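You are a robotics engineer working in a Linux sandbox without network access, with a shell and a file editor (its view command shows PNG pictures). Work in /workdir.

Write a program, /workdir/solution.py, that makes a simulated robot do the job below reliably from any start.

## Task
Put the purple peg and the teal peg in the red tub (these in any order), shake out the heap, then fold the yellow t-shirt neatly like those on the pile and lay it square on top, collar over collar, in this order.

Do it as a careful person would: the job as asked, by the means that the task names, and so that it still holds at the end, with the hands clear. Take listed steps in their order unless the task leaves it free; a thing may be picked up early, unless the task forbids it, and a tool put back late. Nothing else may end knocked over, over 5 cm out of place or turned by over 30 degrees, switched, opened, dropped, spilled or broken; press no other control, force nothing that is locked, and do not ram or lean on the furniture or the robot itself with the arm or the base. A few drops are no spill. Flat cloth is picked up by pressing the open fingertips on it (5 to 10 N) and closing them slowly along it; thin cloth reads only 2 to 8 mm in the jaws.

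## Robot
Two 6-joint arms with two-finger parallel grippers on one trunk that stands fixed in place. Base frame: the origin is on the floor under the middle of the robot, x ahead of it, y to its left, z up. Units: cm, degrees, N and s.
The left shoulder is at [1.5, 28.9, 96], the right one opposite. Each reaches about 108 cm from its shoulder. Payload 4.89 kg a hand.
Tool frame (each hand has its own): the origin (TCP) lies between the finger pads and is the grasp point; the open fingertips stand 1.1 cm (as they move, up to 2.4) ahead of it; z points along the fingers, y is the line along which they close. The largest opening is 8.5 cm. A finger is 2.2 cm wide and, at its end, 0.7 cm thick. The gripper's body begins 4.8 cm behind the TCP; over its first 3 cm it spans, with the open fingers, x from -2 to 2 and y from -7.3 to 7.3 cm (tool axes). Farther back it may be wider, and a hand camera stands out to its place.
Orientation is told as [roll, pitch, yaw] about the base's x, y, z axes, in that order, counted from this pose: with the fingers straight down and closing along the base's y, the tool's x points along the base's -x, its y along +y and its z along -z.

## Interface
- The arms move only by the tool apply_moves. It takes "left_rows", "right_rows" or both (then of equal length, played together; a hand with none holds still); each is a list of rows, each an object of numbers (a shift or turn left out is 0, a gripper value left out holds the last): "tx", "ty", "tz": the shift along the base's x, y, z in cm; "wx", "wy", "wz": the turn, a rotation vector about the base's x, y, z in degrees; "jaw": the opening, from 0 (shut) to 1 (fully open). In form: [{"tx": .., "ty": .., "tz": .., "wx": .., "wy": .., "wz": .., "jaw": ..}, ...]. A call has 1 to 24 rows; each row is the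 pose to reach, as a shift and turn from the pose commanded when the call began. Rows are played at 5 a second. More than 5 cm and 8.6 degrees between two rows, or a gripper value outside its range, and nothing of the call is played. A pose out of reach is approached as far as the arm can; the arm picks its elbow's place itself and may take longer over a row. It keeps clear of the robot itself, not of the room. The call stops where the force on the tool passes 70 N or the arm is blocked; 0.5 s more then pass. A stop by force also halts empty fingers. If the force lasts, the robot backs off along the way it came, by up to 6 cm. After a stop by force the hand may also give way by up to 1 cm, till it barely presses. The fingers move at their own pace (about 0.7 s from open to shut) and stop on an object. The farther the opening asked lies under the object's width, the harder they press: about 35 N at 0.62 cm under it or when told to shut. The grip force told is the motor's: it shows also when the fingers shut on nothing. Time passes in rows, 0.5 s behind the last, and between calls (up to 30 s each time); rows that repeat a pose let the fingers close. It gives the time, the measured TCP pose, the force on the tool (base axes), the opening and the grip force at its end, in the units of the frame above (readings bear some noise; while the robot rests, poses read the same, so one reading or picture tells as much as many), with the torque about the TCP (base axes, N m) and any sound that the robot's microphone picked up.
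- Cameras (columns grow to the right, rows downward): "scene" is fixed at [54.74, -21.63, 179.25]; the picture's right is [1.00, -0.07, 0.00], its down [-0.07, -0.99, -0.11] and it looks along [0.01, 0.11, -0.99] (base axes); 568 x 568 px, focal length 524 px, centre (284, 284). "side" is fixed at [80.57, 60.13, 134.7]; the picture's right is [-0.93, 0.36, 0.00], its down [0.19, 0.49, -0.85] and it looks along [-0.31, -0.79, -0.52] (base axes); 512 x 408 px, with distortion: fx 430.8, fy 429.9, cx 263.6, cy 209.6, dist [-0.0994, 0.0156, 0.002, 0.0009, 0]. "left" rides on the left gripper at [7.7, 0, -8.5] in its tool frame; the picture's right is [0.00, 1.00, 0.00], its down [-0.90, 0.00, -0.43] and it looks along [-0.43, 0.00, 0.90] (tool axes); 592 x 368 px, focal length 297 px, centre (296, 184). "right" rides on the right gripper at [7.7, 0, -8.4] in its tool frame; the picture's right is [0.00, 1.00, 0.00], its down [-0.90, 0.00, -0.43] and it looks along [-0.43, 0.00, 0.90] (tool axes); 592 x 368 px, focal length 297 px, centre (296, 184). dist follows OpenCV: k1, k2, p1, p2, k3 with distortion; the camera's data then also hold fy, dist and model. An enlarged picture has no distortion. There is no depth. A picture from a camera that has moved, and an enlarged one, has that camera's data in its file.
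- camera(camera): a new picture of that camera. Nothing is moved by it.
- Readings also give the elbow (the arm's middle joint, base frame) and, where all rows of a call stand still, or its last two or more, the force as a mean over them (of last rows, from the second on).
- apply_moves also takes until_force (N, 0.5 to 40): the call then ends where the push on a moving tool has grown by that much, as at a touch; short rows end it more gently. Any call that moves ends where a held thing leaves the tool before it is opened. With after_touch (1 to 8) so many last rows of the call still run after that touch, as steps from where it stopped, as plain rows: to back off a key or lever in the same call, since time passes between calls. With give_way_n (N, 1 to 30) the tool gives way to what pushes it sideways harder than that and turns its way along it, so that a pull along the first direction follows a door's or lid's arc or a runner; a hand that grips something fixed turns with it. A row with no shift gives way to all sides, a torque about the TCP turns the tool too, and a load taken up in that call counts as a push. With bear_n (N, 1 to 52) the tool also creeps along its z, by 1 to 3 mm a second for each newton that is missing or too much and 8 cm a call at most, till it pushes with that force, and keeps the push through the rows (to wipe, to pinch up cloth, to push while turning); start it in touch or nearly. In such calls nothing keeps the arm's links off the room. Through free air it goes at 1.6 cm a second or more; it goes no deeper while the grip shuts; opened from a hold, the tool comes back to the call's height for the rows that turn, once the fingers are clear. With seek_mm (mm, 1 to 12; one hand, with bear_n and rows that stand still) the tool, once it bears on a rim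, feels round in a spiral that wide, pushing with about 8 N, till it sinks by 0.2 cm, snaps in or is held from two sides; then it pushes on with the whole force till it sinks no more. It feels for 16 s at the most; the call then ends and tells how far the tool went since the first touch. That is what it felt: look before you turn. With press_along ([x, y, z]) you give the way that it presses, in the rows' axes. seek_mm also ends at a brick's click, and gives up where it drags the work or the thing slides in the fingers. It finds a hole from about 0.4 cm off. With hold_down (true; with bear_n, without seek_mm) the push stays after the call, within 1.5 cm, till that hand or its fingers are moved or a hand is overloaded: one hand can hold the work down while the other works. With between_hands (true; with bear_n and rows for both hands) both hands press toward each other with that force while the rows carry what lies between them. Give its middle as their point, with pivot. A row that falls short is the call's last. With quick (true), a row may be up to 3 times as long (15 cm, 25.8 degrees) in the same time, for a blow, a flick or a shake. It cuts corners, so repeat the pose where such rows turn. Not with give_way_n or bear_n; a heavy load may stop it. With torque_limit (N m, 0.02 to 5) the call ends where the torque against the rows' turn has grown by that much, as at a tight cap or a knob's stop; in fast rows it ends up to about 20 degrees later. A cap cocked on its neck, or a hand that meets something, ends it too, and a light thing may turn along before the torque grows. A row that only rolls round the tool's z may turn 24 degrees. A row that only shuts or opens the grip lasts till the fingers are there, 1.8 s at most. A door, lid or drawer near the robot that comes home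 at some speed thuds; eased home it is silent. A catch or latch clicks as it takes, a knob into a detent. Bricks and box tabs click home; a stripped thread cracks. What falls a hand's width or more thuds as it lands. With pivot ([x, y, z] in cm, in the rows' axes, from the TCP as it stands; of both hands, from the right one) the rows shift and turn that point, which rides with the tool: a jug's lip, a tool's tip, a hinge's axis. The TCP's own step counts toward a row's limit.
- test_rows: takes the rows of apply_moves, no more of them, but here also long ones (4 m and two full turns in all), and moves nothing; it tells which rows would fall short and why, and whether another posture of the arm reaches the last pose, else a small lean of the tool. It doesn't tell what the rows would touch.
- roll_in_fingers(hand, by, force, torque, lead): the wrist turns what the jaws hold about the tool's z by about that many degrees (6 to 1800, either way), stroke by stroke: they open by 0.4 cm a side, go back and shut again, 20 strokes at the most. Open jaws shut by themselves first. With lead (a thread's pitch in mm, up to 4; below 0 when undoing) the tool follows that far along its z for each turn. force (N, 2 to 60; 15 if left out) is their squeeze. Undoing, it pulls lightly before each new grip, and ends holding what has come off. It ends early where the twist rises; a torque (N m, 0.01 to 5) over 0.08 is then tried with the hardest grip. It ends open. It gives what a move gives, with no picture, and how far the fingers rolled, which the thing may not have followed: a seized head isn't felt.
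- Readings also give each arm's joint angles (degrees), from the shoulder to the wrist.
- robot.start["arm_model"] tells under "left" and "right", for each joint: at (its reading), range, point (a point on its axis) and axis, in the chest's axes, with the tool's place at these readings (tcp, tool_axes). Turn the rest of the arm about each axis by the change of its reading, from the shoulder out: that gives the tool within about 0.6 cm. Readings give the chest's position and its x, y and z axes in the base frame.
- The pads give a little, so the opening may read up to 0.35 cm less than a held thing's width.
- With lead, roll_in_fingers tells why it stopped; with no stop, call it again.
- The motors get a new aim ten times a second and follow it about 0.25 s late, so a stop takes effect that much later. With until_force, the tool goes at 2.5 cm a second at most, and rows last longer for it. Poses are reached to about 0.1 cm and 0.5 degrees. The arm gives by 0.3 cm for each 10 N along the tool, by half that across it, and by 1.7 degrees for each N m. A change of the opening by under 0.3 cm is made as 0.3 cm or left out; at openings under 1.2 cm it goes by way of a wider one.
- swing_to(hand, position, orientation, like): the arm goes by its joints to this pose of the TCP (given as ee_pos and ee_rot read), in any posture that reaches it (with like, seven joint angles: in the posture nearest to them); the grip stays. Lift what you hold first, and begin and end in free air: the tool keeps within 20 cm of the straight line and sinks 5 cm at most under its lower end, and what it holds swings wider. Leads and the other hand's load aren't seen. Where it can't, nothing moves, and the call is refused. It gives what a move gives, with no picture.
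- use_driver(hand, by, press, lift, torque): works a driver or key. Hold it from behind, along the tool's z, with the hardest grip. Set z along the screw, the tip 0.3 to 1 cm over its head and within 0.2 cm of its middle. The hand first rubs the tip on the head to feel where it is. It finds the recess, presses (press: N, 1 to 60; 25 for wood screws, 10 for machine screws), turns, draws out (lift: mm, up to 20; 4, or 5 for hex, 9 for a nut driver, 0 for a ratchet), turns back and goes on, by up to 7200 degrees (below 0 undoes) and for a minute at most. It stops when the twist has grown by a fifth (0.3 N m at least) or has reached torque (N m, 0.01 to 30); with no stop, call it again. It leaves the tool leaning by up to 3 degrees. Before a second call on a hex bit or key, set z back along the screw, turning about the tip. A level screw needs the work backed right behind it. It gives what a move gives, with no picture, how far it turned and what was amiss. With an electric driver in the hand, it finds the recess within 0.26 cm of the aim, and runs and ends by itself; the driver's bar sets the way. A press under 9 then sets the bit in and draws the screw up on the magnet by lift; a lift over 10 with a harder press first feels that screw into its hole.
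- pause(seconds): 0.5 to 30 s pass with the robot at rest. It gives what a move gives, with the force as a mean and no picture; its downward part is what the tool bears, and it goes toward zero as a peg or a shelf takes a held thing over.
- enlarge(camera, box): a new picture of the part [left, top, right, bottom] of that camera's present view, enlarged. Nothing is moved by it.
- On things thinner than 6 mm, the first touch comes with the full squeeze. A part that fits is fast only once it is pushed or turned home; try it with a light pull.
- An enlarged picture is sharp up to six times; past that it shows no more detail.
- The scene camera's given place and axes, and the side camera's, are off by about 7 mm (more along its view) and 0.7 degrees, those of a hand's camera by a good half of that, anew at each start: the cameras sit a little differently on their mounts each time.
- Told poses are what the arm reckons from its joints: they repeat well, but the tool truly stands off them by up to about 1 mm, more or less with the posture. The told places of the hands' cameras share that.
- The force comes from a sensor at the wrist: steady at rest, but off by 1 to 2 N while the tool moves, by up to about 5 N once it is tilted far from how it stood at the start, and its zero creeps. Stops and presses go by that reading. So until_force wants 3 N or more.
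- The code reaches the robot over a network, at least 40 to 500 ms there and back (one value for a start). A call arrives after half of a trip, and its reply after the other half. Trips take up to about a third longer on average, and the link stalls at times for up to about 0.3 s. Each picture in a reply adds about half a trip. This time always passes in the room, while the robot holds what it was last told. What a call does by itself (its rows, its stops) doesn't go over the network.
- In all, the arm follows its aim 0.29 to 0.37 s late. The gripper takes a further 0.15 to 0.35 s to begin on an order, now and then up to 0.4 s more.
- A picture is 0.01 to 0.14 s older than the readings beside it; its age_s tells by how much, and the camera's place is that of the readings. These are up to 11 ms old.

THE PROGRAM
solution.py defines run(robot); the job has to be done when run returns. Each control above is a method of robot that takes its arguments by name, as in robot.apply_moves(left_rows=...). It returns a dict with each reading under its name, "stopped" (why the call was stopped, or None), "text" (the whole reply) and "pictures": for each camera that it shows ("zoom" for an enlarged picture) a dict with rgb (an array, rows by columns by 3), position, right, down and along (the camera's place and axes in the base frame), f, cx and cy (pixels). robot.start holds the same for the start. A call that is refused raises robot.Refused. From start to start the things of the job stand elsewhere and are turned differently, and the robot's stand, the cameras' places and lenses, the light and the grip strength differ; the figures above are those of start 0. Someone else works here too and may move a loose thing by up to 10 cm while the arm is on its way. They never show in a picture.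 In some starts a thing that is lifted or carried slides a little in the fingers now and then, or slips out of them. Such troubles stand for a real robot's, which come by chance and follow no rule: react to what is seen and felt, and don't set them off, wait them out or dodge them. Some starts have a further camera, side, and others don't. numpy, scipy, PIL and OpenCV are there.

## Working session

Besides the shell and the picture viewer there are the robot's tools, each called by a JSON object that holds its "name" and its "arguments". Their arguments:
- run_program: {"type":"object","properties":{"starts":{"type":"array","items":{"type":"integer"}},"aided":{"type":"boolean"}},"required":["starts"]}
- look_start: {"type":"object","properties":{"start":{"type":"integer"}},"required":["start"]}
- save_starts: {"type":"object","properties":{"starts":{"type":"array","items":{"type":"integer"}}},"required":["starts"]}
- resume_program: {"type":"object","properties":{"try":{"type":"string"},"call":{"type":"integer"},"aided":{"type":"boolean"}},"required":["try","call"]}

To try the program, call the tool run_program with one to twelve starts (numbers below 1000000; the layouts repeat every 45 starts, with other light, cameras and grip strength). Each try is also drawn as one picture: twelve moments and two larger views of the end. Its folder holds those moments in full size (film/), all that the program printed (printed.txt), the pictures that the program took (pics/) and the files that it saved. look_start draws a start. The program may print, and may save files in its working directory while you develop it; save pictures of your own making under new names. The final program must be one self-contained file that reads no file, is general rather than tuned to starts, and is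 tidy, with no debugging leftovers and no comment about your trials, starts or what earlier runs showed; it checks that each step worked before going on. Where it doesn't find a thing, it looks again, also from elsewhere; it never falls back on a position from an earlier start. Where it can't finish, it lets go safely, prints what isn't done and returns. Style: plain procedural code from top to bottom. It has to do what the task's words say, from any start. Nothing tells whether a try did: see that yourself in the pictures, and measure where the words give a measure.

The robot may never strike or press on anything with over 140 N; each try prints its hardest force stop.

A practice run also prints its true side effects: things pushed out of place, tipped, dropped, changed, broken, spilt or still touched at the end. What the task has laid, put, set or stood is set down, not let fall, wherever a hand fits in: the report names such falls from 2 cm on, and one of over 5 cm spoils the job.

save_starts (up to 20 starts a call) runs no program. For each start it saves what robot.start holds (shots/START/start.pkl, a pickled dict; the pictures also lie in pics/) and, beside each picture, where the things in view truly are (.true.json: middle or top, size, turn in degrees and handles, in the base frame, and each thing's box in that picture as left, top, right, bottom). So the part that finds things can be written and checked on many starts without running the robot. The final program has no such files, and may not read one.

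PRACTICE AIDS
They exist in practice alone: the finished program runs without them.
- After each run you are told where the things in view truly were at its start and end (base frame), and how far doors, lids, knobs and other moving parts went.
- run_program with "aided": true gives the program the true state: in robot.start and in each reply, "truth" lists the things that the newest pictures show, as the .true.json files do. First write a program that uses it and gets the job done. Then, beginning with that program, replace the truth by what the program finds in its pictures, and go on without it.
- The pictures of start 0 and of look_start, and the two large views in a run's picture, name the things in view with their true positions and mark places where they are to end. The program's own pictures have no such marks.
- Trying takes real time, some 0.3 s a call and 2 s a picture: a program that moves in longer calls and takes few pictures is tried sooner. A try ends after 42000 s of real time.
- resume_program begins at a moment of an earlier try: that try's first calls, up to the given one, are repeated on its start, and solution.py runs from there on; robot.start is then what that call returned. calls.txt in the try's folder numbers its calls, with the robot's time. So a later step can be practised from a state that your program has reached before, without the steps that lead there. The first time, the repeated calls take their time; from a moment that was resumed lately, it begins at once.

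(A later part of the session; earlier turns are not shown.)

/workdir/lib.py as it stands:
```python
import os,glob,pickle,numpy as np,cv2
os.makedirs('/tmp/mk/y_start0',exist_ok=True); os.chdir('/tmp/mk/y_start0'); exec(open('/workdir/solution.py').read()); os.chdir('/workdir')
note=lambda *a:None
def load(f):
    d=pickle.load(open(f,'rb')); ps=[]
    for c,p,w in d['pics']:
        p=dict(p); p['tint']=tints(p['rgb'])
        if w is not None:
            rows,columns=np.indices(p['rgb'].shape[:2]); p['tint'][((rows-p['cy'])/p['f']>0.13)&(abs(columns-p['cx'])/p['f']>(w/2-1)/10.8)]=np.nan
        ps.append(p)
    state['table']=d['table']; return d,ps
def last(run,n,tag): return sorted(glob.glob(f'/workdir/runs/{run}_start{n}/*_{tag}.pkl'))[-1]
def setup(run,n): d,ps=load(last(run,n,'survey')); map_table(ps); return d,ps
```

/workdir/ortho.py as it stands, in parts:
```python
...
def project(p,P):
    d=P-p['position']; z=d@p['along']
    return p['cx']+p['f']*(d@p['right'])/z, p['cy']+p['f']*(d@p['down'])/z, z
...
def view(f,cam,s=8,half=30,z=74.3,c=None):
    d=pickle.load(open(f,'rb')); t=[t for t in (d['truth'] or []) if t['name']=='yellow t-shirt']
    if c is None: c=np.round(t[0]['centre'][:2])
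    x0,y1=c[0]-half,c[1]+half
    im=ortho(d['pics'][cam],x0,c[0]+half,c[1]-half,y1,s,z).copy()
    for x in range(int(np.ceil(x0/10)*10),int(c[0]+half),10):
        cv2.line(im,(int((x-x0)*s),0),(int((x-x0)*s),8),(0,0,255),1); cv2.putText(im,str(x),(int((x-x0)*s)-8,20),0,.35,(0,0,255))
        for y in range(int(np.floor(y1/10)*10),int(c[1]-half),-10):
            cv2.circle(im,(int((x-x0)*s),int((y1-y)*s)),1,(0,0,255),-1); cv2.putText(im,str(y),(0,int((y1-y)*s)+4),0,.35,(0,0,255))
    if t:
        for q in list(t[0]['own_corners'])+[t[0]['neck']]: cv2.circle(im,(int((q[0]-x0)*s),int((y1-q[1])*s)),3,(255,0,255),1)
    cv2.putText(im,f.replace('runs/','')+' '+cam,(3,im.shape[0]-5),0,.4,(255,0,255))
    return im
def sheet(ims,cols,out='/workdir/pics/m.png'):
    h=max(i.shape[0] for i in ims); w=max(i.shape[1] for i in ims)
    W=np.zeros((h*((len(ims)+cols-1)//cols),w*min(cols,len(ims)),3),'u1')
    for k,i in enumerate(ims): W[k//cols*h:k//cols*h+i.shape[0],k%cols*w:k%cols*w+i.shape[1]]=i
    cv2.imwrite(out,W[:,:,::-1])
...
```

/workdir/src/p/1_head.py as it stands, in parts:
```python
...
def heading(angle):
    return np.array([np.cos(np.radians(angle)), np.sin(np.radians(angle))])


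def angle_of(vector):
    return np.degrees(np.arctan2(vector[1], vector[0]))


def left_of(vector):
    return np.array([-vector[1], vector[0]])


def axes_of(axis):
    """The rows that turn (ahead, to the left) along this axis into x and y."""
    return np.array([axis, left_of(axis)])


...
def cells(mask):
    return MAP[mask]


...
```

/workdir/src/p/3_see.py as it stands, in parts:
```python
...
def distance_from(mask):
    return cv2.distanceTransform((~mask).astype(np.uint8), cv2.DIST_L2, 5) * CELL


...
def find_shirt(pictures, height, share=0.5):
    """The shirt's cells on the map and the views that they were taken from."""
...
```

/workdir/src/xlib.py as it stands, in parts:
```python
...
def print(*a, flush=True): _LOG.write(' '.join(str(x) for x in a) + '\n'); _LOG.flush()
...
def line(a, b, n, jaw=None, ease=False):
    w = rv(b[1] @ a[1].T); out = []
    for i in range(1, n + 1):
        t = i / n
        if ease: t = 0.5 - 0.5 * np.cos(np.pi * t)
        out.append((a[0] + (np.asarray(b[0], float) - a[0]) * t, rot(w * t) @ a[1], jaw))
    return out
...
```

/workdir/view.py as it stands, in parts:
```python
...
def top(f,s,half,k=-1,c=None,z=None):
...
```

View /workdir/pics/s1213.png

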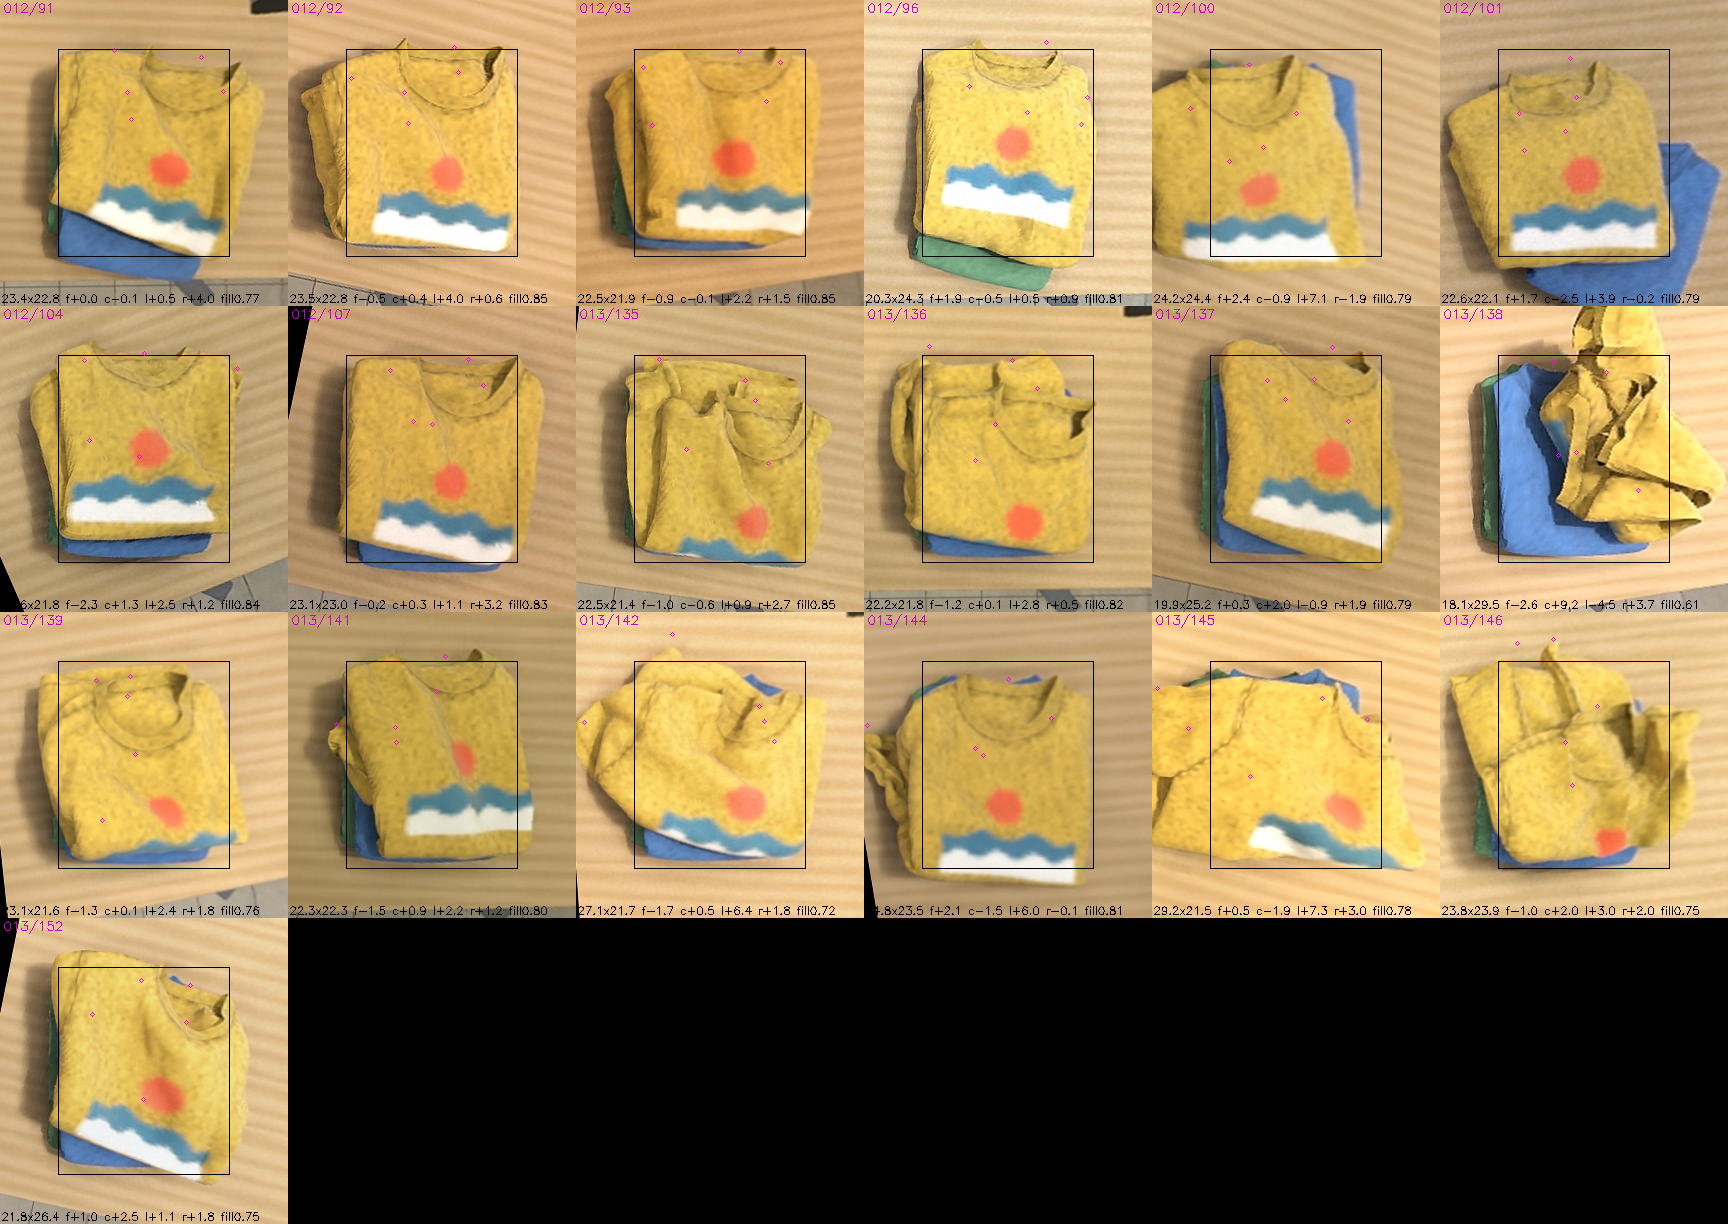

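View /workdir/pics/s1415.png

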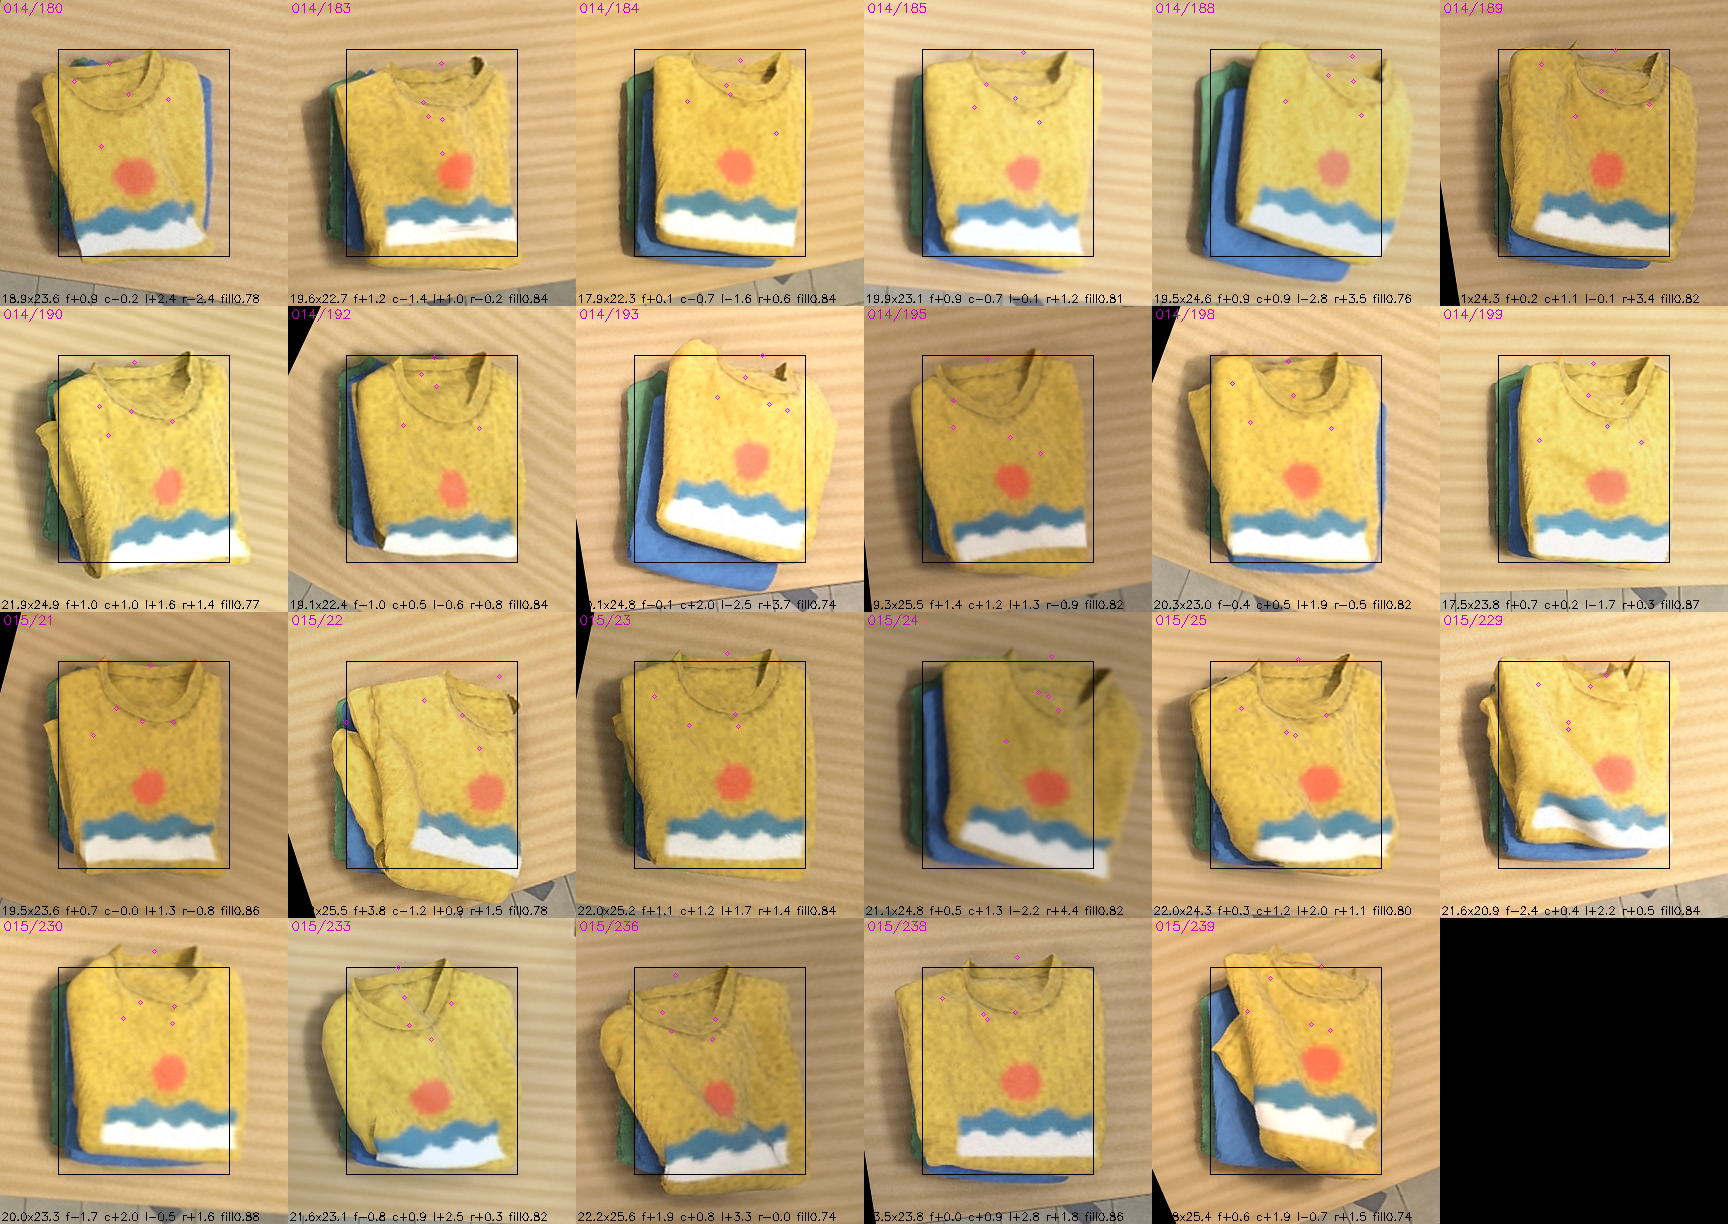

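```bash
cd /workdir; grep -n "^def " runs/011_start46/solution.py | tail -32; awk '/^# -+ stacking/,/^def run/' runs/011_start46/solution.py; ls runs/011_start46 runs/008_start1
```

```text
862:def hand_span():
866:def hand_turn(places, axis):
871:def draw_taut(goal):
878:def hang_and_shake(middle, axis, drop, loose, widest):
903:def shake_by_ends():
927:def shake_by_hem(outward):
961:def see_spread_shirt(axis):
973:def sleeve_end(shirt, frame, outward, slant):
979:def spread_sleeves(axis):
999:def fold_over(grips, line, outward, rests):
1019:def fold_side(shirt, frame, far_hand, line, outward, layers):
1042:def fold_sides(axis):
1053:def fold_hem_up(shirt, axis):
1077:def fold_grip(place, height, facing, bend, opening=0.0):
1086:def carrying(place, height, facing, bends, back):
1094:def lift_folded(axis):
1110:def lay_on_pile(folded):
1134:def stack_shirt(axis):
1145:def run(robot):
1177:def _fmt(x):
1183:def note(*a): _LOG.write(' '.join(_fmt(x) for x in a) + '\n'); _LOG.flush()
1184:def _caller():
1190:def brief(r, n, options):
1194:def tight(options, balls, strains, best):
1204:def keep(cam, picture): _D['pics'] = _D['pics'][-3:] + [(cam, dict(picture), state['reply'].get(cam + '_width'))]
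1205:def snap(tag, mask=None, n=2):
1210:def _shots(tag, cams):
1214:def hand_shots(tag, hands):
1216:def fixed_shots(tag):
1219:def start_number(): return int(os.getcwd().split('start')[-1].split('_')[0])
1220:def variant():
1224:def find_site(footprint, reached, angles, wish):
# ---------------------------------------------------------------- stacking

def fold_grip(place, height, facing, bend, opening=0.0):
    """The right hand's pose astride a fold that lies square to the facing direction. The fingers slant
    along the fold, and they bend about it toward that direction."""
    turn = Rotation.from_euler("ZYX", [facing, -bend, BUNDLE_PITCH], degrees=True) * Rotation.from_euler("z", 90, degrees=True)
    slant = np.sin(np.radians(BUNDLE_PITCH))
    tips = [*(place + 1.1 * slant * left_of(heading(facing))), state["table"] + height + 1.1 * slant]
    return turned_pose(tips, turn, facing + 90, opening)


def carrying(place, height, facing, bends, back):
    """The goal with a fold grip at the place, with the first of the bends at which the arm reaches it,
    or else as little short of the place as need be, in the direction back."""
    tries = np.array([(short, bend) for short in range(25) for bend in bends])
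    poses = np.array([fold_grip(place + short * back, height, facing, bend) for short, bend in tries])
    return choose({"right": (poses, abs(tries) @ [0.5, 0.05])})


def lift_folded(axis):
    """Pinches the middle of the last fold and lifts the shirt until it hangs. Returns its frame as it lay."""
    shirt = with_print(*find_shirt(look(state["shirt"], 50), 1.2))
    folded = measure_shirt(shirt, axis)
    note("bundle", folded); snap("bundle", shirt)  #dev
    edge, axis, facing = folded["origin"], folded["axis"], angle_of(folded["axis"])
    travel({"left": parked("left")})
    close_fingers({"right": fold_grip(edge + BUNDLE_DOWN * axis, 0.15, facing, 10, BUNDLE_OPENING)},
                  {"right": fold_grip(edge + BUNDLE_SHUT * axis, 0.3, facing, 10)})
    move(*[carrying(edge + ahead * axis, height, facing, (10, 15, 20), -axis)
           for ahead, height in ((3.5, 8), (6, 18), (6, state["pile"]["height"] + folded["length"] + 3))], pace=3.0)
    check_grip(["right"])
    hand_shots("lifted", ["right"]); fixed_shots("lifted")  #dev
    return folded


def lay_on_pile(folded):
    """Turns the hanging shirt round so that its front will be on top, and lays it on the pile, collar first."""
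    pile = state["pile"]
    start, facing = angle_of(folded["axis"]), wrap(angle_of(pile["axis"]) - 90) - 90
    near = BUNDLE_BITE + (pile["length"] - folded["length"]) / 2
    run_out = folded["length"] - BUNDLE_BITE - 3
    goals = [carrying(pile["origin"] + (near + share * run_out) * pile["axis"], pile["height"] + 1.9 + share * run_out + rise,
                      facing, -np.arange(STACK_BEND, 76, 5), -pile["axis"])
             for share, rise in ((1, 7), (1, 0), (0.66, STACK_BULGE), (0.33, STACK_BULGE), (0, 0))]
    note("stack goals", [((goal["right"][:2] - pile["origin"]) @ pile["axis"]).round(1) for goal in goals], goals[0], goals[-1])  #dev
    here, turning = state["right"], []
    for share in (0.2, 0.4, 0.6, 0.8):
        place = here[:2] + share * (pile["middle"] - here[:2])
        turning.append(carrying(place, here[2] - state["table"], start + share * (facing - start), [0],
                                unit(ARM_FOOT["right"][:2] - place)))
    move(*turning, goals[0], pace=3.0)
    check_grip(["right"])
    hand_shots("over", ["right"]); fixed_shots("over")  #dev
    move(*goals[1:], pace=2.0)
    hand_shots("down", ["right"]); fixed_shots("down")  #dev
    move({"right": shifted(state["right"], up=0.3, opening=3.0)})
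    move({"right": shifted(state["right"], -6 * pile["axis"])}, {"right": shifted(state["right"], -8 * pile["axis"], 8)}, pace=2.0)


def stack_shirt(axis):
    middle = state["shirt"]
    locate_pile()
    state["shirt"] = middle
    lay_on_pile(persist(lift_folded, axis))
    pile = state["pile"]
    shirt = with_print(*find_shirt(pile_pictures(), pile["height"] + 1.2))
    laid = measure_shirt(shirt, pile["axis"])
    note("laid", laid, "off", (laid["middle"] - pile["middle"]) @ np.column_stack([pile["axis"], left_of(pile["axis"])])); snap("laid", shirt)  #dev


def run(robot):
runs/008_start1:
01_survey.pkl
02_peg.pkl
03_tub.pkl
04_peg.pkl
05_tub.pkl
06_pegs.pkl
07_pile.pkl
08_heap.pkl
09_site.png
10_pinchH.pkl
12_lay1.pkl
13_site.png
14_pinchH.pkl
16_lay2.pkl
17_pinchH.pkl
18_foldH.pkl
19_side1.pkl
20_pinchH.pkl
21_foldH.pkl
22_strip.pkl
23_pinchH.pkl
24_foldH.pkl
25_bundle.pkl
26_scoopH.pkl
27_liftedH.pkl
29_overH.pkl
31_downH.pkl
33_laid.pkl
calls.txt
film.png
log.txt
printed.txt
solution.py

runs/011_start46:
01_survey.pkl
02_peg.pkl
03_tub.pkl
04_peg.pkl
05_tub.pkl
06_pegs.pkl
07_pile.pkl
08_pile.pkl
09_heap.pkl
10_site.png
11_lay1.pkl
12_site.png
13_lay2.pkl
14_tautH.pkl
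15_lay2.pkl
16_side.pkl
17_side.pkl
18_pile.pkl
19_bundle.pkl
20_liftedH.pkl
22_overH.pkl
24_downH.pkl
26_laid.pkl
calls.txt
film.png
log.txt
printed.txt
solution.py
```

```bash
cd /workdir; cat > /tmp/bl.py <<'E'
import pickle,glob,sys,numpy as np
for run in sys.argv[1].split(','):
  for dn in sorted(glob.glob(f'/workdir/runs/{run}_start*'),key=lambda s:int(s.split('start')[-1])):
    fs=[f for f in sorted(glob.glob(dn+'/*.pkl')) if f.split('_')[-1][:-4] in('pile','drag','sideshot','laid')]
    out=[];b0=None
    for f in fs:
        t=pickle.load(open(f,'rb'))['truth'] or {}
        b,g=t.get('folded blue t-shirt'),t.get('folded green t-shirt')
        if not b: continue
        if b0 is None:
            b0=b; a=np.radians(b['yaw']+90); R=np.array([[np.cos(a),np.sin(a)],[-np.sin(a),np.cos(a)]]); out.append('pile %s ax %.0f g%+.0f %s'%(b['centre'][:2],b['yaw']+90,g['yaw']-b['yaw'] if g else 99,(R@(np.array(g['centre'][:2])-b['centre'][:2])).round(1) if g else ''))
        elif not f.endswith('pile.pkl'): out.append('%s %s %+.0f'%(f.split('_')[-1][:-4],(R@(np.array(b['centre'][:2])-b0['centre'][:2])).round(1),b['yaw']-b0['yaw']))
    print(dn.split('/')[-1],' | '.join(out))
E
python3 /tmp/bl.py 014,015,016
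```

```text
014_start180 pile [101.1, -43.8] ax 53 g-3 [1.3 0.7] | laid [0. 0.] +0
014_start183 pile [108.3, -49.7] ax 36 g-2 [ 1.  -0.3] | laid [ 0.  -0.1] +0
014_start184 pile [99.0, -55.6] ax 33 g-3 [0.9 0.1] | laid [-2.4 -0.4] -6
014_start185 pile [103.8, -46.7] ax 49 g-3 [1.2 0.6] | laid [-2.  -0.8] -7
014_start188 pile [98.6, -46.5] ax 47 g-3 [1.  0.4] | laid [-2.8 -0.4] -11
014_start189 pile [99.5, -42.5] ax 38 g-3 [ 1.1 -0.2] | laid [-1.5 -0.9] -6
014_start190 pile [110.0, -31.4] ax 57 g-2 [1.2 1. ] | laid [-0.8 -0.9] +0
014_start192 pile [103.4, -40.9] ax 74 g-2 [0.8 0.1] | laid [0. 0.] +0
014_start193 pile [99.4, -43.0] ax 38 g-3 [ 1.  -0.2] | laid [-2.6 -0.5] -13
014_start195 pile [99.2, -54.1] ax 34 g-2 [ 1.  -0.1] | laid [-0.1 -0.2] +0
014_start198 pile [102.2, -44.7] ax 66 g-3 [1.1 0.5] | laid [-2.2 -1.5] -2
014_start199 pile [96.4, -47.1] ax 43 g-2 [1.1 0.1] | laid [-1.1 -0.5] -3
015_start20 pile [96.0, -42.0] ax 48 g-2 [1.2 0.6] | drag [0. 0.] +0 | drag [0. 0.] +0 | drag [0. 0.] +0 | drag [0. 0.] +0 | drag [0. 0.] +0
015_start21 pile [101.2, -37.6] ax 65 g-2 [1.  0.6] | drag [0. 0.] +0 | drag [0. 0.] +0 | drag [0. 0.] +0 | drag [0. 0.] +0 | drag [0. 0.] +0 | laid [0. 0.] +0
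015_start22 pile [97.7, -47.2] ax 26 g-3 [0.8 0.6] | drag [ 0.1 -0. ] +0 | drag [ 0.1 -0. ] +0 | drag [0. 0.] +0 | drag [0. 0.] +0 | drag [0. 0.] +0 | laid [-0.2 -0.2] -1
015_start23 pile [99.3, -53.9] ax 52 g-3 [1.3 0.8] | drag [0. 0.] +0 | drag [0. 0.] +0 | drag [0. 0.] +0 | drag [0. 0.] +0 | drag [0. 0.] +0 | laid [0. 0.] -1
015_start24 pile [107.5, -47.1] ax 53 g-3 [1.3 0.9] | drag [0. 0.] +0 | drag [0. 0.] +0 | drag [0. 0.] +0 | drag [0. 0.] +0 | drag [0. 0.] +0 | laid [-0.1 -0.1] +0
015_start25 pile [108.2, -35.9] ax 47 g-3 [1.  0.4] | drag [0. 0.] +0 | drag [0. 0.] +0 | drag [0. 0.] +0 | drag [0. 0.] +0 | drag [0. 0.] +0 | laid [0. 0.] +0
015_start229 pile [99.0, -55.6] ax 33 g-3 [0.9 0.1] | drag [0. 0.] +0 | drag [0. 0.] +0 | drag [0. 0.] +0 | drag [0. 0.] +0 | drag [0. 0.] +0 | laid [0. 0.] +0
015_start230 pile [103.8, -46.7] ax 49 g-3 [1.2 0.6] | drag [0. 0.] +0 | drag [0. 0.] +0 | drag [-0.4 -0.3] -2 | drag [-0.4 -0.3] -2 | drag [-0.4 -0.3] -2 | laid [-0.4 -0.3] -2
015_start233 pile [98.6, -46.5] ax 47 g-3 [1.  0.4] | drag [0. 0.] +0 | drag [0. 0.] +0 | drag [0. 0.] +0 | drag [0. 0.] +0 | drag [0. 0.] +0 | laid [0. 0.] -1
015_start236 pile [109.9, -31.9] ax 36 g-3 [ 1.  -0.1] | drag [0. 0.] +0 | drag [0. 0.] +0 | drag [0. 0.] +0 | drag [0. 0.] +0 | drag [0. 0.] +0 | laid [0. 0.] +0
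015_start238 pile [99.4, -43.0] ax 38 g-3 [ 1.  -0.2] | drag [0. 0.] +0 | drag [0. 0.] +0 | drag [-0.9 -0.7] -4 | drag [-0.9 -0.7] -4 | drag [-0.9 -0.7] -4 | laid [-0.9 -0.7] -4
015_start239 pile [102.7, -44.1] ax 23 g-2 [0.7 0.7] | drag [0. 0.] +0 | drag [0. 0.] +0 | drag [0. 0.] +0 | drag [0. 0.] +0 | drag [0. 0.] +0 | laid [0. 0.] +0
016_start270 pile [101.1, -43.8] ax 53 g-3 [1.3 0.7] | drag [0. 0.] +0 | sideshot [0. 0.] +0 | laid [-0.6 -0.2] -3
016_start273 pile [108.3, -49.7] ax 36 g-2 [ 1.  -0.3] | drag [ 0.  -0.1] +0 | sideshot [ 0.  -0.1] +0 | laid [-5.9 -3.1] -27
016_start274 pile [99.0, -55.6] ax 33 g-3 [0.9 0.1]
016_start278 pile [98.6, -46.5] ax 47 g-3 [1.  0.4] | drag [0. 0.] +0 | sideshot [0. 0.] +0 | laid [-1.7 -0.8] -13
016_start280 pile [110.0, -31.4] ax 57 g-2 [1.2 1. ] | drag [0. 0.] +0 | sideshot [0. 0.] +0
016_start281 pile [109.9, -31.9] ax 36 g-3 [ 1.  -0.1] | drag [0. 0.] +0 | sideshot [0. 0.] +0
016_start283 pile [99.4, -43.0] ax 38 g-3 [ 1.  -0.2] | drag [0. 0.] +0 | sideshot [0. 0.] +0 | laid [-2.7 -0.5] -4
016_start284 pile [102.7, -44.1] ax 23 g-2 [0.7 0.7] | drag [0. 0.] +0 | sideshot [0. 0.] +0 | laid [-0.7 -0.3] -6
016_start290 pile [96.0, -42.0] ax 48 g-2 [1.2 0.6] | drag [0. 0.] +0 | sideshot [0. 0.] +0 | laid [-2.2 -0.4] -14
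016_start292 pile [97.7, -47.2] ax 26 g-3 [0.8 0.6] | drag [ 0.1 -0.2] -3 | sideshot [ 0.1 -0.2] -3 | laid [ 0.1 -0.2] -3
016_start294 pile [107.5, -47.1] ax 53 g-3 [1.3 0.9] | drag [-0.2 -0.2] -1 | sideshot [-0.2 -0.2] -1 | laid [-1.6 -0.7] -2
016_start295 pile [108.2, -35.9] ax 47 g-3 [1.  0.4] | drag [0. 0.] +0 | sideshot [0. 0.] +0 | laid [-1.5 -0.9] -8
```

View /workdir/runs/016_start273/film.png

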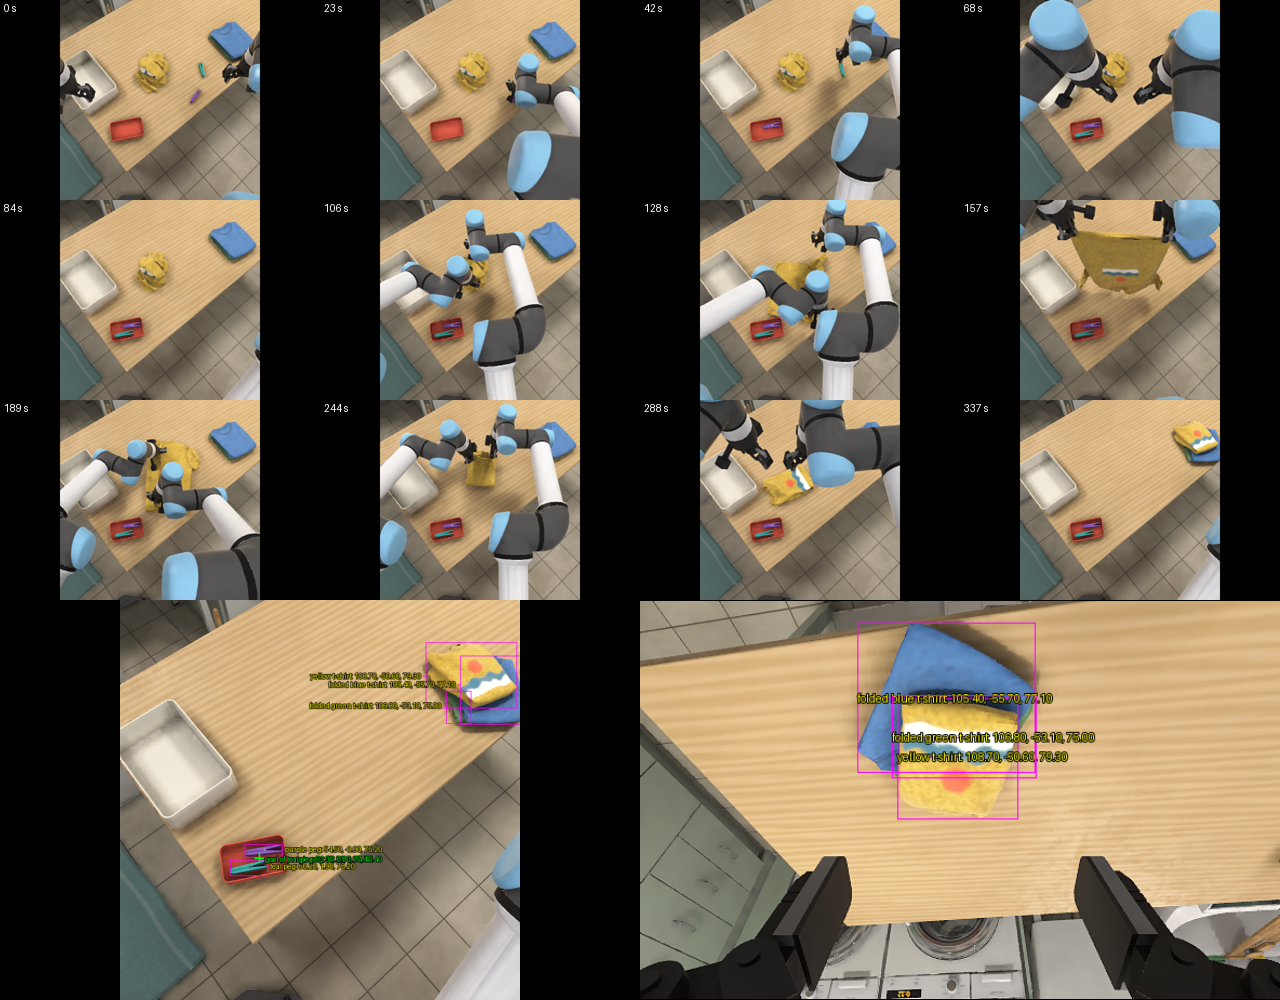

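```bash
cd /workdir; python3 view.py 6 7 20 laid 008,011 1 2>/dev/null; python3 - <<'E'
import glob,sys
sys.argv=['x']
import view
from ortho import sheet
fs=sorted(glob.glob('/workdir/runs/008_start*/*_laid.pkl'))+sorted(glob.glob('/workdir/runs/011_start*/*_laid.pkl'))
print(len(fs))
sheet([view.top(f,6,22,0) for f in fs],6)
E
```

```text
9
```

View /workdir/pics/m.png

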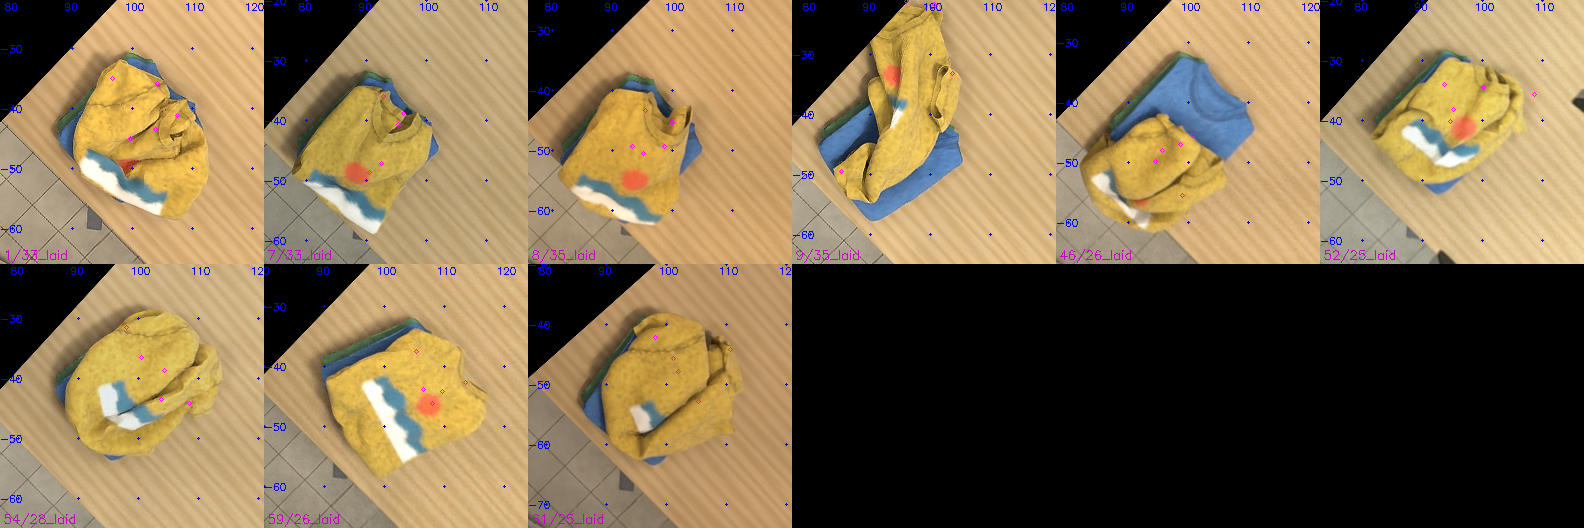

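```bash
cd /workdir; diff <(awk '/^def drag_path/,/^def stack_shirt/' bak/p_015/5_cloth.py) <(awk '/^def drag_path/,/^def stack_shirt/' src/p/5_cloth.py) | grep '^<' ; grep -E "^(DRAG|CORNER|FOLD_OP)" bak/p_015/1_head.py bak/p_014/1_head.py
cat > /tmp/cal.py <<'E'
import re,glob,sys,pickle,numpy as np
np.set_printoptions(precision=2,suppress=True,linewidth=200)
exec(open('/workdir/lib.py').read())
def arr(s): return np.array([float(x) for x in s.split()])
rows=[]
for run in sys.argv[1].split(','):
  for dn in sorted(glob.glob(f'/workdir/runs/{run}_start*')):
    L=open(dn+'/log.txt').read()
    if 'TRUTH laid' not in L: continue
    b=pickle.load(open(sorted(glob.glob(dn+'/*_pile.pkl'))[0],'rb'))['truth']['folded blue t-shirt']
    c,ax=np.array(b['centre'][:2]),heading(b['yaw']+90); R=axes_of(ax)
    B=re.findall(r'\nbundle \{origin:\[(.*?)\] axis:<(.*?)> width:(\S+) length:(\S+) middle:\[(.*?)\]',L)[-1]
    TB=re.findall(r'TRUTH bundle \{centre:\[(.*?)\].*?neck:\[(.*?)\]',L)[-1]
    TL=re.findall(r'TRUTH laid \{centre:\[(.*?)\].*?neck:\[(.*?)\]',L)[-1]
    TD=re.findall(r'TRUTH drag \{centre:\[(.*?)\].*?neck:\[(.*?)\]',L)[-1]
    D=re.findall(r'\ndrag \[(.*?)\] \[(.*?)\] held \[(.*?)\] bearing (\S+) stop \[(.*?)\] (\S+) (\S+) (\S+)',L)[-1]
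    E=re.findall(r'DRAG \[(.*?)\] error (\S+) swerve (\S+)',L)[-1]
    P=re.findall(r'\npile \{origin:\[(.*?)\] axis:<(.*?)>',L)[-1]
    bax=float(B[1]); held=arr(D[2])[:2]; goal=arr(D[1]); stop=arr(D[4])
    Rb=axes_of(heading(bax)); c0,n0=[Rb@(arr(t)[:2]-held) for t in TB]; c1,n1=[R@(arr(t)[:2]-goal) for t in TL]
    Rs=axes_of(heading(bax+float(D[5]))); cs,ns=[Rs@(arr(t)[:2]-stop) for t in TD]
    miss=bax+float(D[6])-float(P[1])
    cen=R@(arr(TL[0])[:2]-c); cb=Rb@(arr(TB[0])[:2]-arr(B[4]))
    print(dn[-3:],'B2 %sx%s'%(B[2],B[3]),'c0',c0,'n0',n0,'| stop: c%+.1f n%+.1f seen %+.1f lean %.0f'%(angle_of(cs)-angle_of(c0),angle_of(ns)-angle_of(n0),float(E[1]),np.hypot(*arr(E[0])[4:6])),'sw',E[2],'miss %+.1f'%miss,'| end c%+.1f n%+.1f dist c%+.1f n%+.1f'%(angle_of(c1)-angle_of(c0),angle_of(n1)-angle_of(n0),np.linalg.norm(c1)-np.linalg.norm(c0),np.linalg.norm(n1)-np.linalg.norm(n0)),'centre',cen-cb,'cb',cb)
    rows.append([1,float(E[1]),float(E[2]),miss,angle_of(c1)-angle_of(c0),angle_of(n1)-angle_of(n0),*(cen-cb)])
rows=np.array(rows)
for k,name in ((4,'centre angle'),(5,'neck angle'),(6,'centre along'),(7,'centre left')):
    w=np.linalg.lstsq(rows[:,:4],rows[:,k],rcond=None)[0]; print(name,w,'res',(rows[:,k]-rows[:,:4]@w).round(1))
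E
python3 /tmp/cal.py 016
```

```text
<     swings from the first heading to the last. Returns its places and the cloth's heading at each."""
<             paths.append(within_reach("right", near + share * (far - near) + trail * unit(far - near)))
<     return paths[best, 2::2], np.degrees(np.unwrap(np.arctan2(headings[best, :, 1], headings[best, :, 0])))[2::2]
<     """Pinches the right corner of the last fold and draws the shirt by it, flat, up onto the pile."""
<         corner = axes_of(axis) @ (grip - folded["middle"]) + [FOLD_OPENING - EDGE_CLEARANCE - 0.3, 0]
<     pinch_edge({"right": grip}, axis, wrap(angle_of(pile["axis"]) - angle_of(axis)), FOLD_OPENING, 0.15)
<     held = state["right"]
<     first, last = [unit(corner) @ axes_of(each) for each in (axis, pile["axis"])]
<     trail = (corner @ corner + DRAG_SPREAD ** 2) / np.linalg.norm(corner)
<     note("drag", corner, goal, trail)  #dev
<     wishes = [{"right": shifted(held, up=1.5)}]
<     for place, angle in zip(*drag_path(held[:2], first, goal, last, trail)):
<         outside = (abs(axes_of(pile["axis"]) @ (place - pile["middle"])) - [pile["length"] / 2, pile["width"] / 2]).max()
<         height = min(np.interp(outside, (6, 9 + DRAG_LIFT), (pile["height"] + DRAG_LIFT, 5)),
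<                      pile["height"] + 1.6 + DRAG_DESCENT * np.linalg.norm(goal - place))
<         wishes.append({"right": pose(place, height, held[3] + wrap(angle - angle_of(first)), -15 * heading(angle))})
<     goals = with_leans(wishes)
<     note("goals", goals[12], goals[18], goals[-1])  #dev
<     goals = drag_shots(goals)  #dev
<     move(*goals, pace=3.0)
<     drag_shot(0)  #dev
<     check_grip(["right"])
< def see_stacked():
<     laid = measure_shirt(shirt, pile["axis"])
<     note("laid", laid, "off", axes_of(pile["axis"]) @ (laid["middle"] - pile["middle"])); snap("laid", shirt)  #dev
<     return laid
bak/p_015/1_head.py:FOLD_OPENING = 5.0
bak/p_015/1_head.py:DRAG_LIFT = 10.0
bak/p_015/1_head.py:DRAG_DESCENT = 1.6
bak/p_015/1_head.py:DRAG_SPREAD = 8.0            # the mean distance of a folded shirt's friction from its middle
bak/p_014/1_head.py:FOLD_OPENING = 5.0
bak/p_014/1_head.py:CORNER_OPENING = 5.0
bak/p_014/1_head.py:CORNER_FOLLOW = 0.7
bak/p_014/1_head.py:CORNER_TILT = 0.0
bak/p_014/1_head.py:DRAG_LIFT = 6.0
bak/p_014/1_head.py:DRAG_SPREAD = 8.0            # the mean distance of a folded shirt's friction from its middle
270 B2 17.68x22.97 c0 [7.6 7.1] n0 [19.2  8.2] | stop: c-19.3 n-22.4 seen -15.5 lean 29 sw 0 miss +1.0 | end c-17.9 n-16.3 dist c+1.3 n-0.2 centre [ 2.8 -2. ] cb [-1.2  0.4]
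273 B2 15.86x23.58 c0 [8.  5.6] n0 [20.   4.9] | stop: c-11.0 n-9.2 seen -6.3 lean 48 sw 0 miss +11.9 | end c-6.6 n-3.0 dist c+1.0 n-1.0 centre [ 0.9 -0.9] cb [-1.1 -0.1]
278 B2 19.56x21.75 c0 [6.8 7.9] n0 [18.7  8.2] | stop: c-3.5 n-3.7 seen -3.2 lean 20 sw -3 miss +0.7 | end c-16.0 n-12.3 dist c+0.9 n+0.4 centre [ 2.5 -1.7] cb [-1.3  0.3]
280 B2 17.05x24.26 c0 [8.  6.5] n0 [21.4  5.3] | stop: c-11.0 n-8.8 seen -6.5 lean 48 sw 0 miss +8.1 | end c-1.6 n+1.9 dist c+1.8 n+1.2 centre [1.4 1.2] cb [-1.7  0.2]
281 B2 18.17x23.75 c0 [7.9 6.8] n0 [20.9  6.8] | stop: c-11.5 n-10.0 seen -7.5 lean 48 sw 0 miss +15.1 | end c+4.0 n+8.3 dist c+0.7 n+0.5 centre [-0.7  1. ] cb [-1.5 -0.2]
283 B2 18.51x22.03 c0 [7.9 7.3] n0 [19.8  8.2] | stop: c-17.7 n-18.8 seen -14.8 lean 30 sw 3 miss +0.9 | end c-5.8 n-1.8 dist c+1.6 n+1.1 centre [ 1.5 -0.3] cb [-0.6  0.2]
284 B2 16.93x24.47 c0 [8.  6.3] n0 [21.3  6.4] | stop: c-19.8 n-19.4 seen -10.1 lean 44 sw 0 miss +3.5 | end c-16.5 n-12.2 dist c+0.5 n-1.0 centre [ 1.1 -2.8] cb [-1.5 -0.1]
290 B2 16.42x22.44 c0 [7.5 6.1] n0 [19.7  6.6] | stop: c-2.2 n-5.3 seen -2.4 lean 20 sw -3 miss +1.2 | end c-15.3 n-11.6 dist c+0.3 n-0.4 centre [ 1.4 -2.4] cb [-0.6  0.3]
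292 B2 15.82x22.64 c0 [7.5 6.5] n0 [19.3  5.5] | stop: c-25.8 n-27.1 seen -17.3 lean 30 sw 3 miss +1.9 | end c-9.7 n-3.4 dist c+1.9 n+1.3 centre [ 2.4 -0.9] cb [-1.3  0.8]
294 B2 17.62x23.33 c0 [7.5 6.9] n0 [20.9  6.5] | stop: c-18.5 n-16.9 seen -12.4 lean 48 sw 3 miss +3.1 | end c-2.7 n+4.2 dist c+2.2 n+1.2 centre [1.5 0.4] cb [-1.6  0.2]
295 B2 18.83x23.23 c0 [8.2 7.2] n0 [20.3  8. ] | stop: c-9.8 n-10.9 seen -9.0 lean 45 sw 0 miss +5.2 | end c-4.9 n-2.3 dist c+1.3 n+0.4 centre [ 0.9 -0.3] cb [-0.9  0.1]
centre angle [-3.3  1.   3.5  0.8] res [ 0.5 -6.   0.7  2.1  3.5  1.4 -5.6  0.2 -0.9  0.3  3.7]
neck angle [3.8 1.3 4.5 0.7] res [-0.3 -6.5  1.4  1.2  4.4 -0.1 -5.   0.5  0.8  1.2  2.3]
centre along [ 1.3 -0.1 -0.2 -0.1] res [ 0.3  0.7  0.5  0.6 -0.6 -0.4 -0.6 -0.4  0.4  0.1 -0.5]
centre left [0.2 0.2 0.6 0.1] res [ 0.4 -1.3  0.5  1.2  0.5  0.1 -1.6 -0.4 -0.2  0.2  0.5]
```

```bash
cd /workdir; cat > /tmp/dm.py <<'E'
import re,glob,sys,pickle,numpy as np
exec(open('/workdir/lib.py').read())
from ortho import sheet
def frame_view(p,c,ax,z,s=8,hw=17,hl=19):
    v,u=np.indices((2*hl*s,2*hw*s)); W=c+((hl-v/s)[...,None]*ax+(hw-u/s)[...,None]*left_of(ax))
    r=np.dstack([W,np.full(u.shape,z)])-p['position']; d=r@p['along']
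    return cv2.remap(p['rgb'],(p['cx']+p['f']*(r@p['right'])/d).astype('f4'),(p['cy']+p['f']*(r@p['down'])/d).astype('f4'),cv2.INTER_CUBIC)
def arr(s): return np.array([float(x) for x in s.split()])
ims=[]
for dn in sorted(glob.glob(f'/workdir/runs/{sys.argv[1]}_start*')):
  L=open(dn+'/log.txt').read()
  for k,f in enumerate(sorted(glob.glob(dn+'/*_drag.pkl'))):
    d,ps=load(f); p=ps[0]
    B=re.findall(r'\nbundle \{origin:\[(.*?)\] axis:<(.*?)> width:(\S+) length:(\S+) middle:\[(.*?)\]',L.split('\nDRAG')[k])[-1]
    D=re.findall(r'\ndrag \[(.*?)\] \[(.*?)\] held \[(.*?)\] bearing (\S+) stop \[(.*?)\] (\S+) (\S+) (\S+)',L)[k]
    ax=heading(float(B[1])+float(D[5])); stop=arr(D[4]); c=stop+np.array([10,5])@axes_of(ax)
    im=frame_view(p,c,ax,d['table']+1.5).copy(); px=lambda q:(lambda w:(int((17-w[1])*8),int((19-w[0])*8)))(axes_of(ax)@(np.array(q[:2])-c))
    m=find_shirt([p],1.5)[0]
    for q in cells(m&(distance_from(~m)<0.3)): cv2.circle(im,px(q),0,(0,0,0))
    t=d['truth']['yellow t-shirt']
    for q in (t['neck'],t['centre']): cv2.circle(im,px(q),3,(255,0,255),1)
    cv2.circle(im,px(stop),3,(255,0,0),-1); cv2.line(im,px(stop),px(stop+22*heading(float(D[3])+float(D[5]))),(255,0,0))
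    v=p['position']-np.r_[c,75]; cv2.line(im,px(c),px(c+v[:2]/v[2]*5),(0,0,255))
    cv2.putText(im,dn[-3:],(3,12),0,.45,(200,0,200)); ims.append(im)
sheet(ims,4)
E
python3 /tmp/dm.py 016
```

```text
(no output)
```

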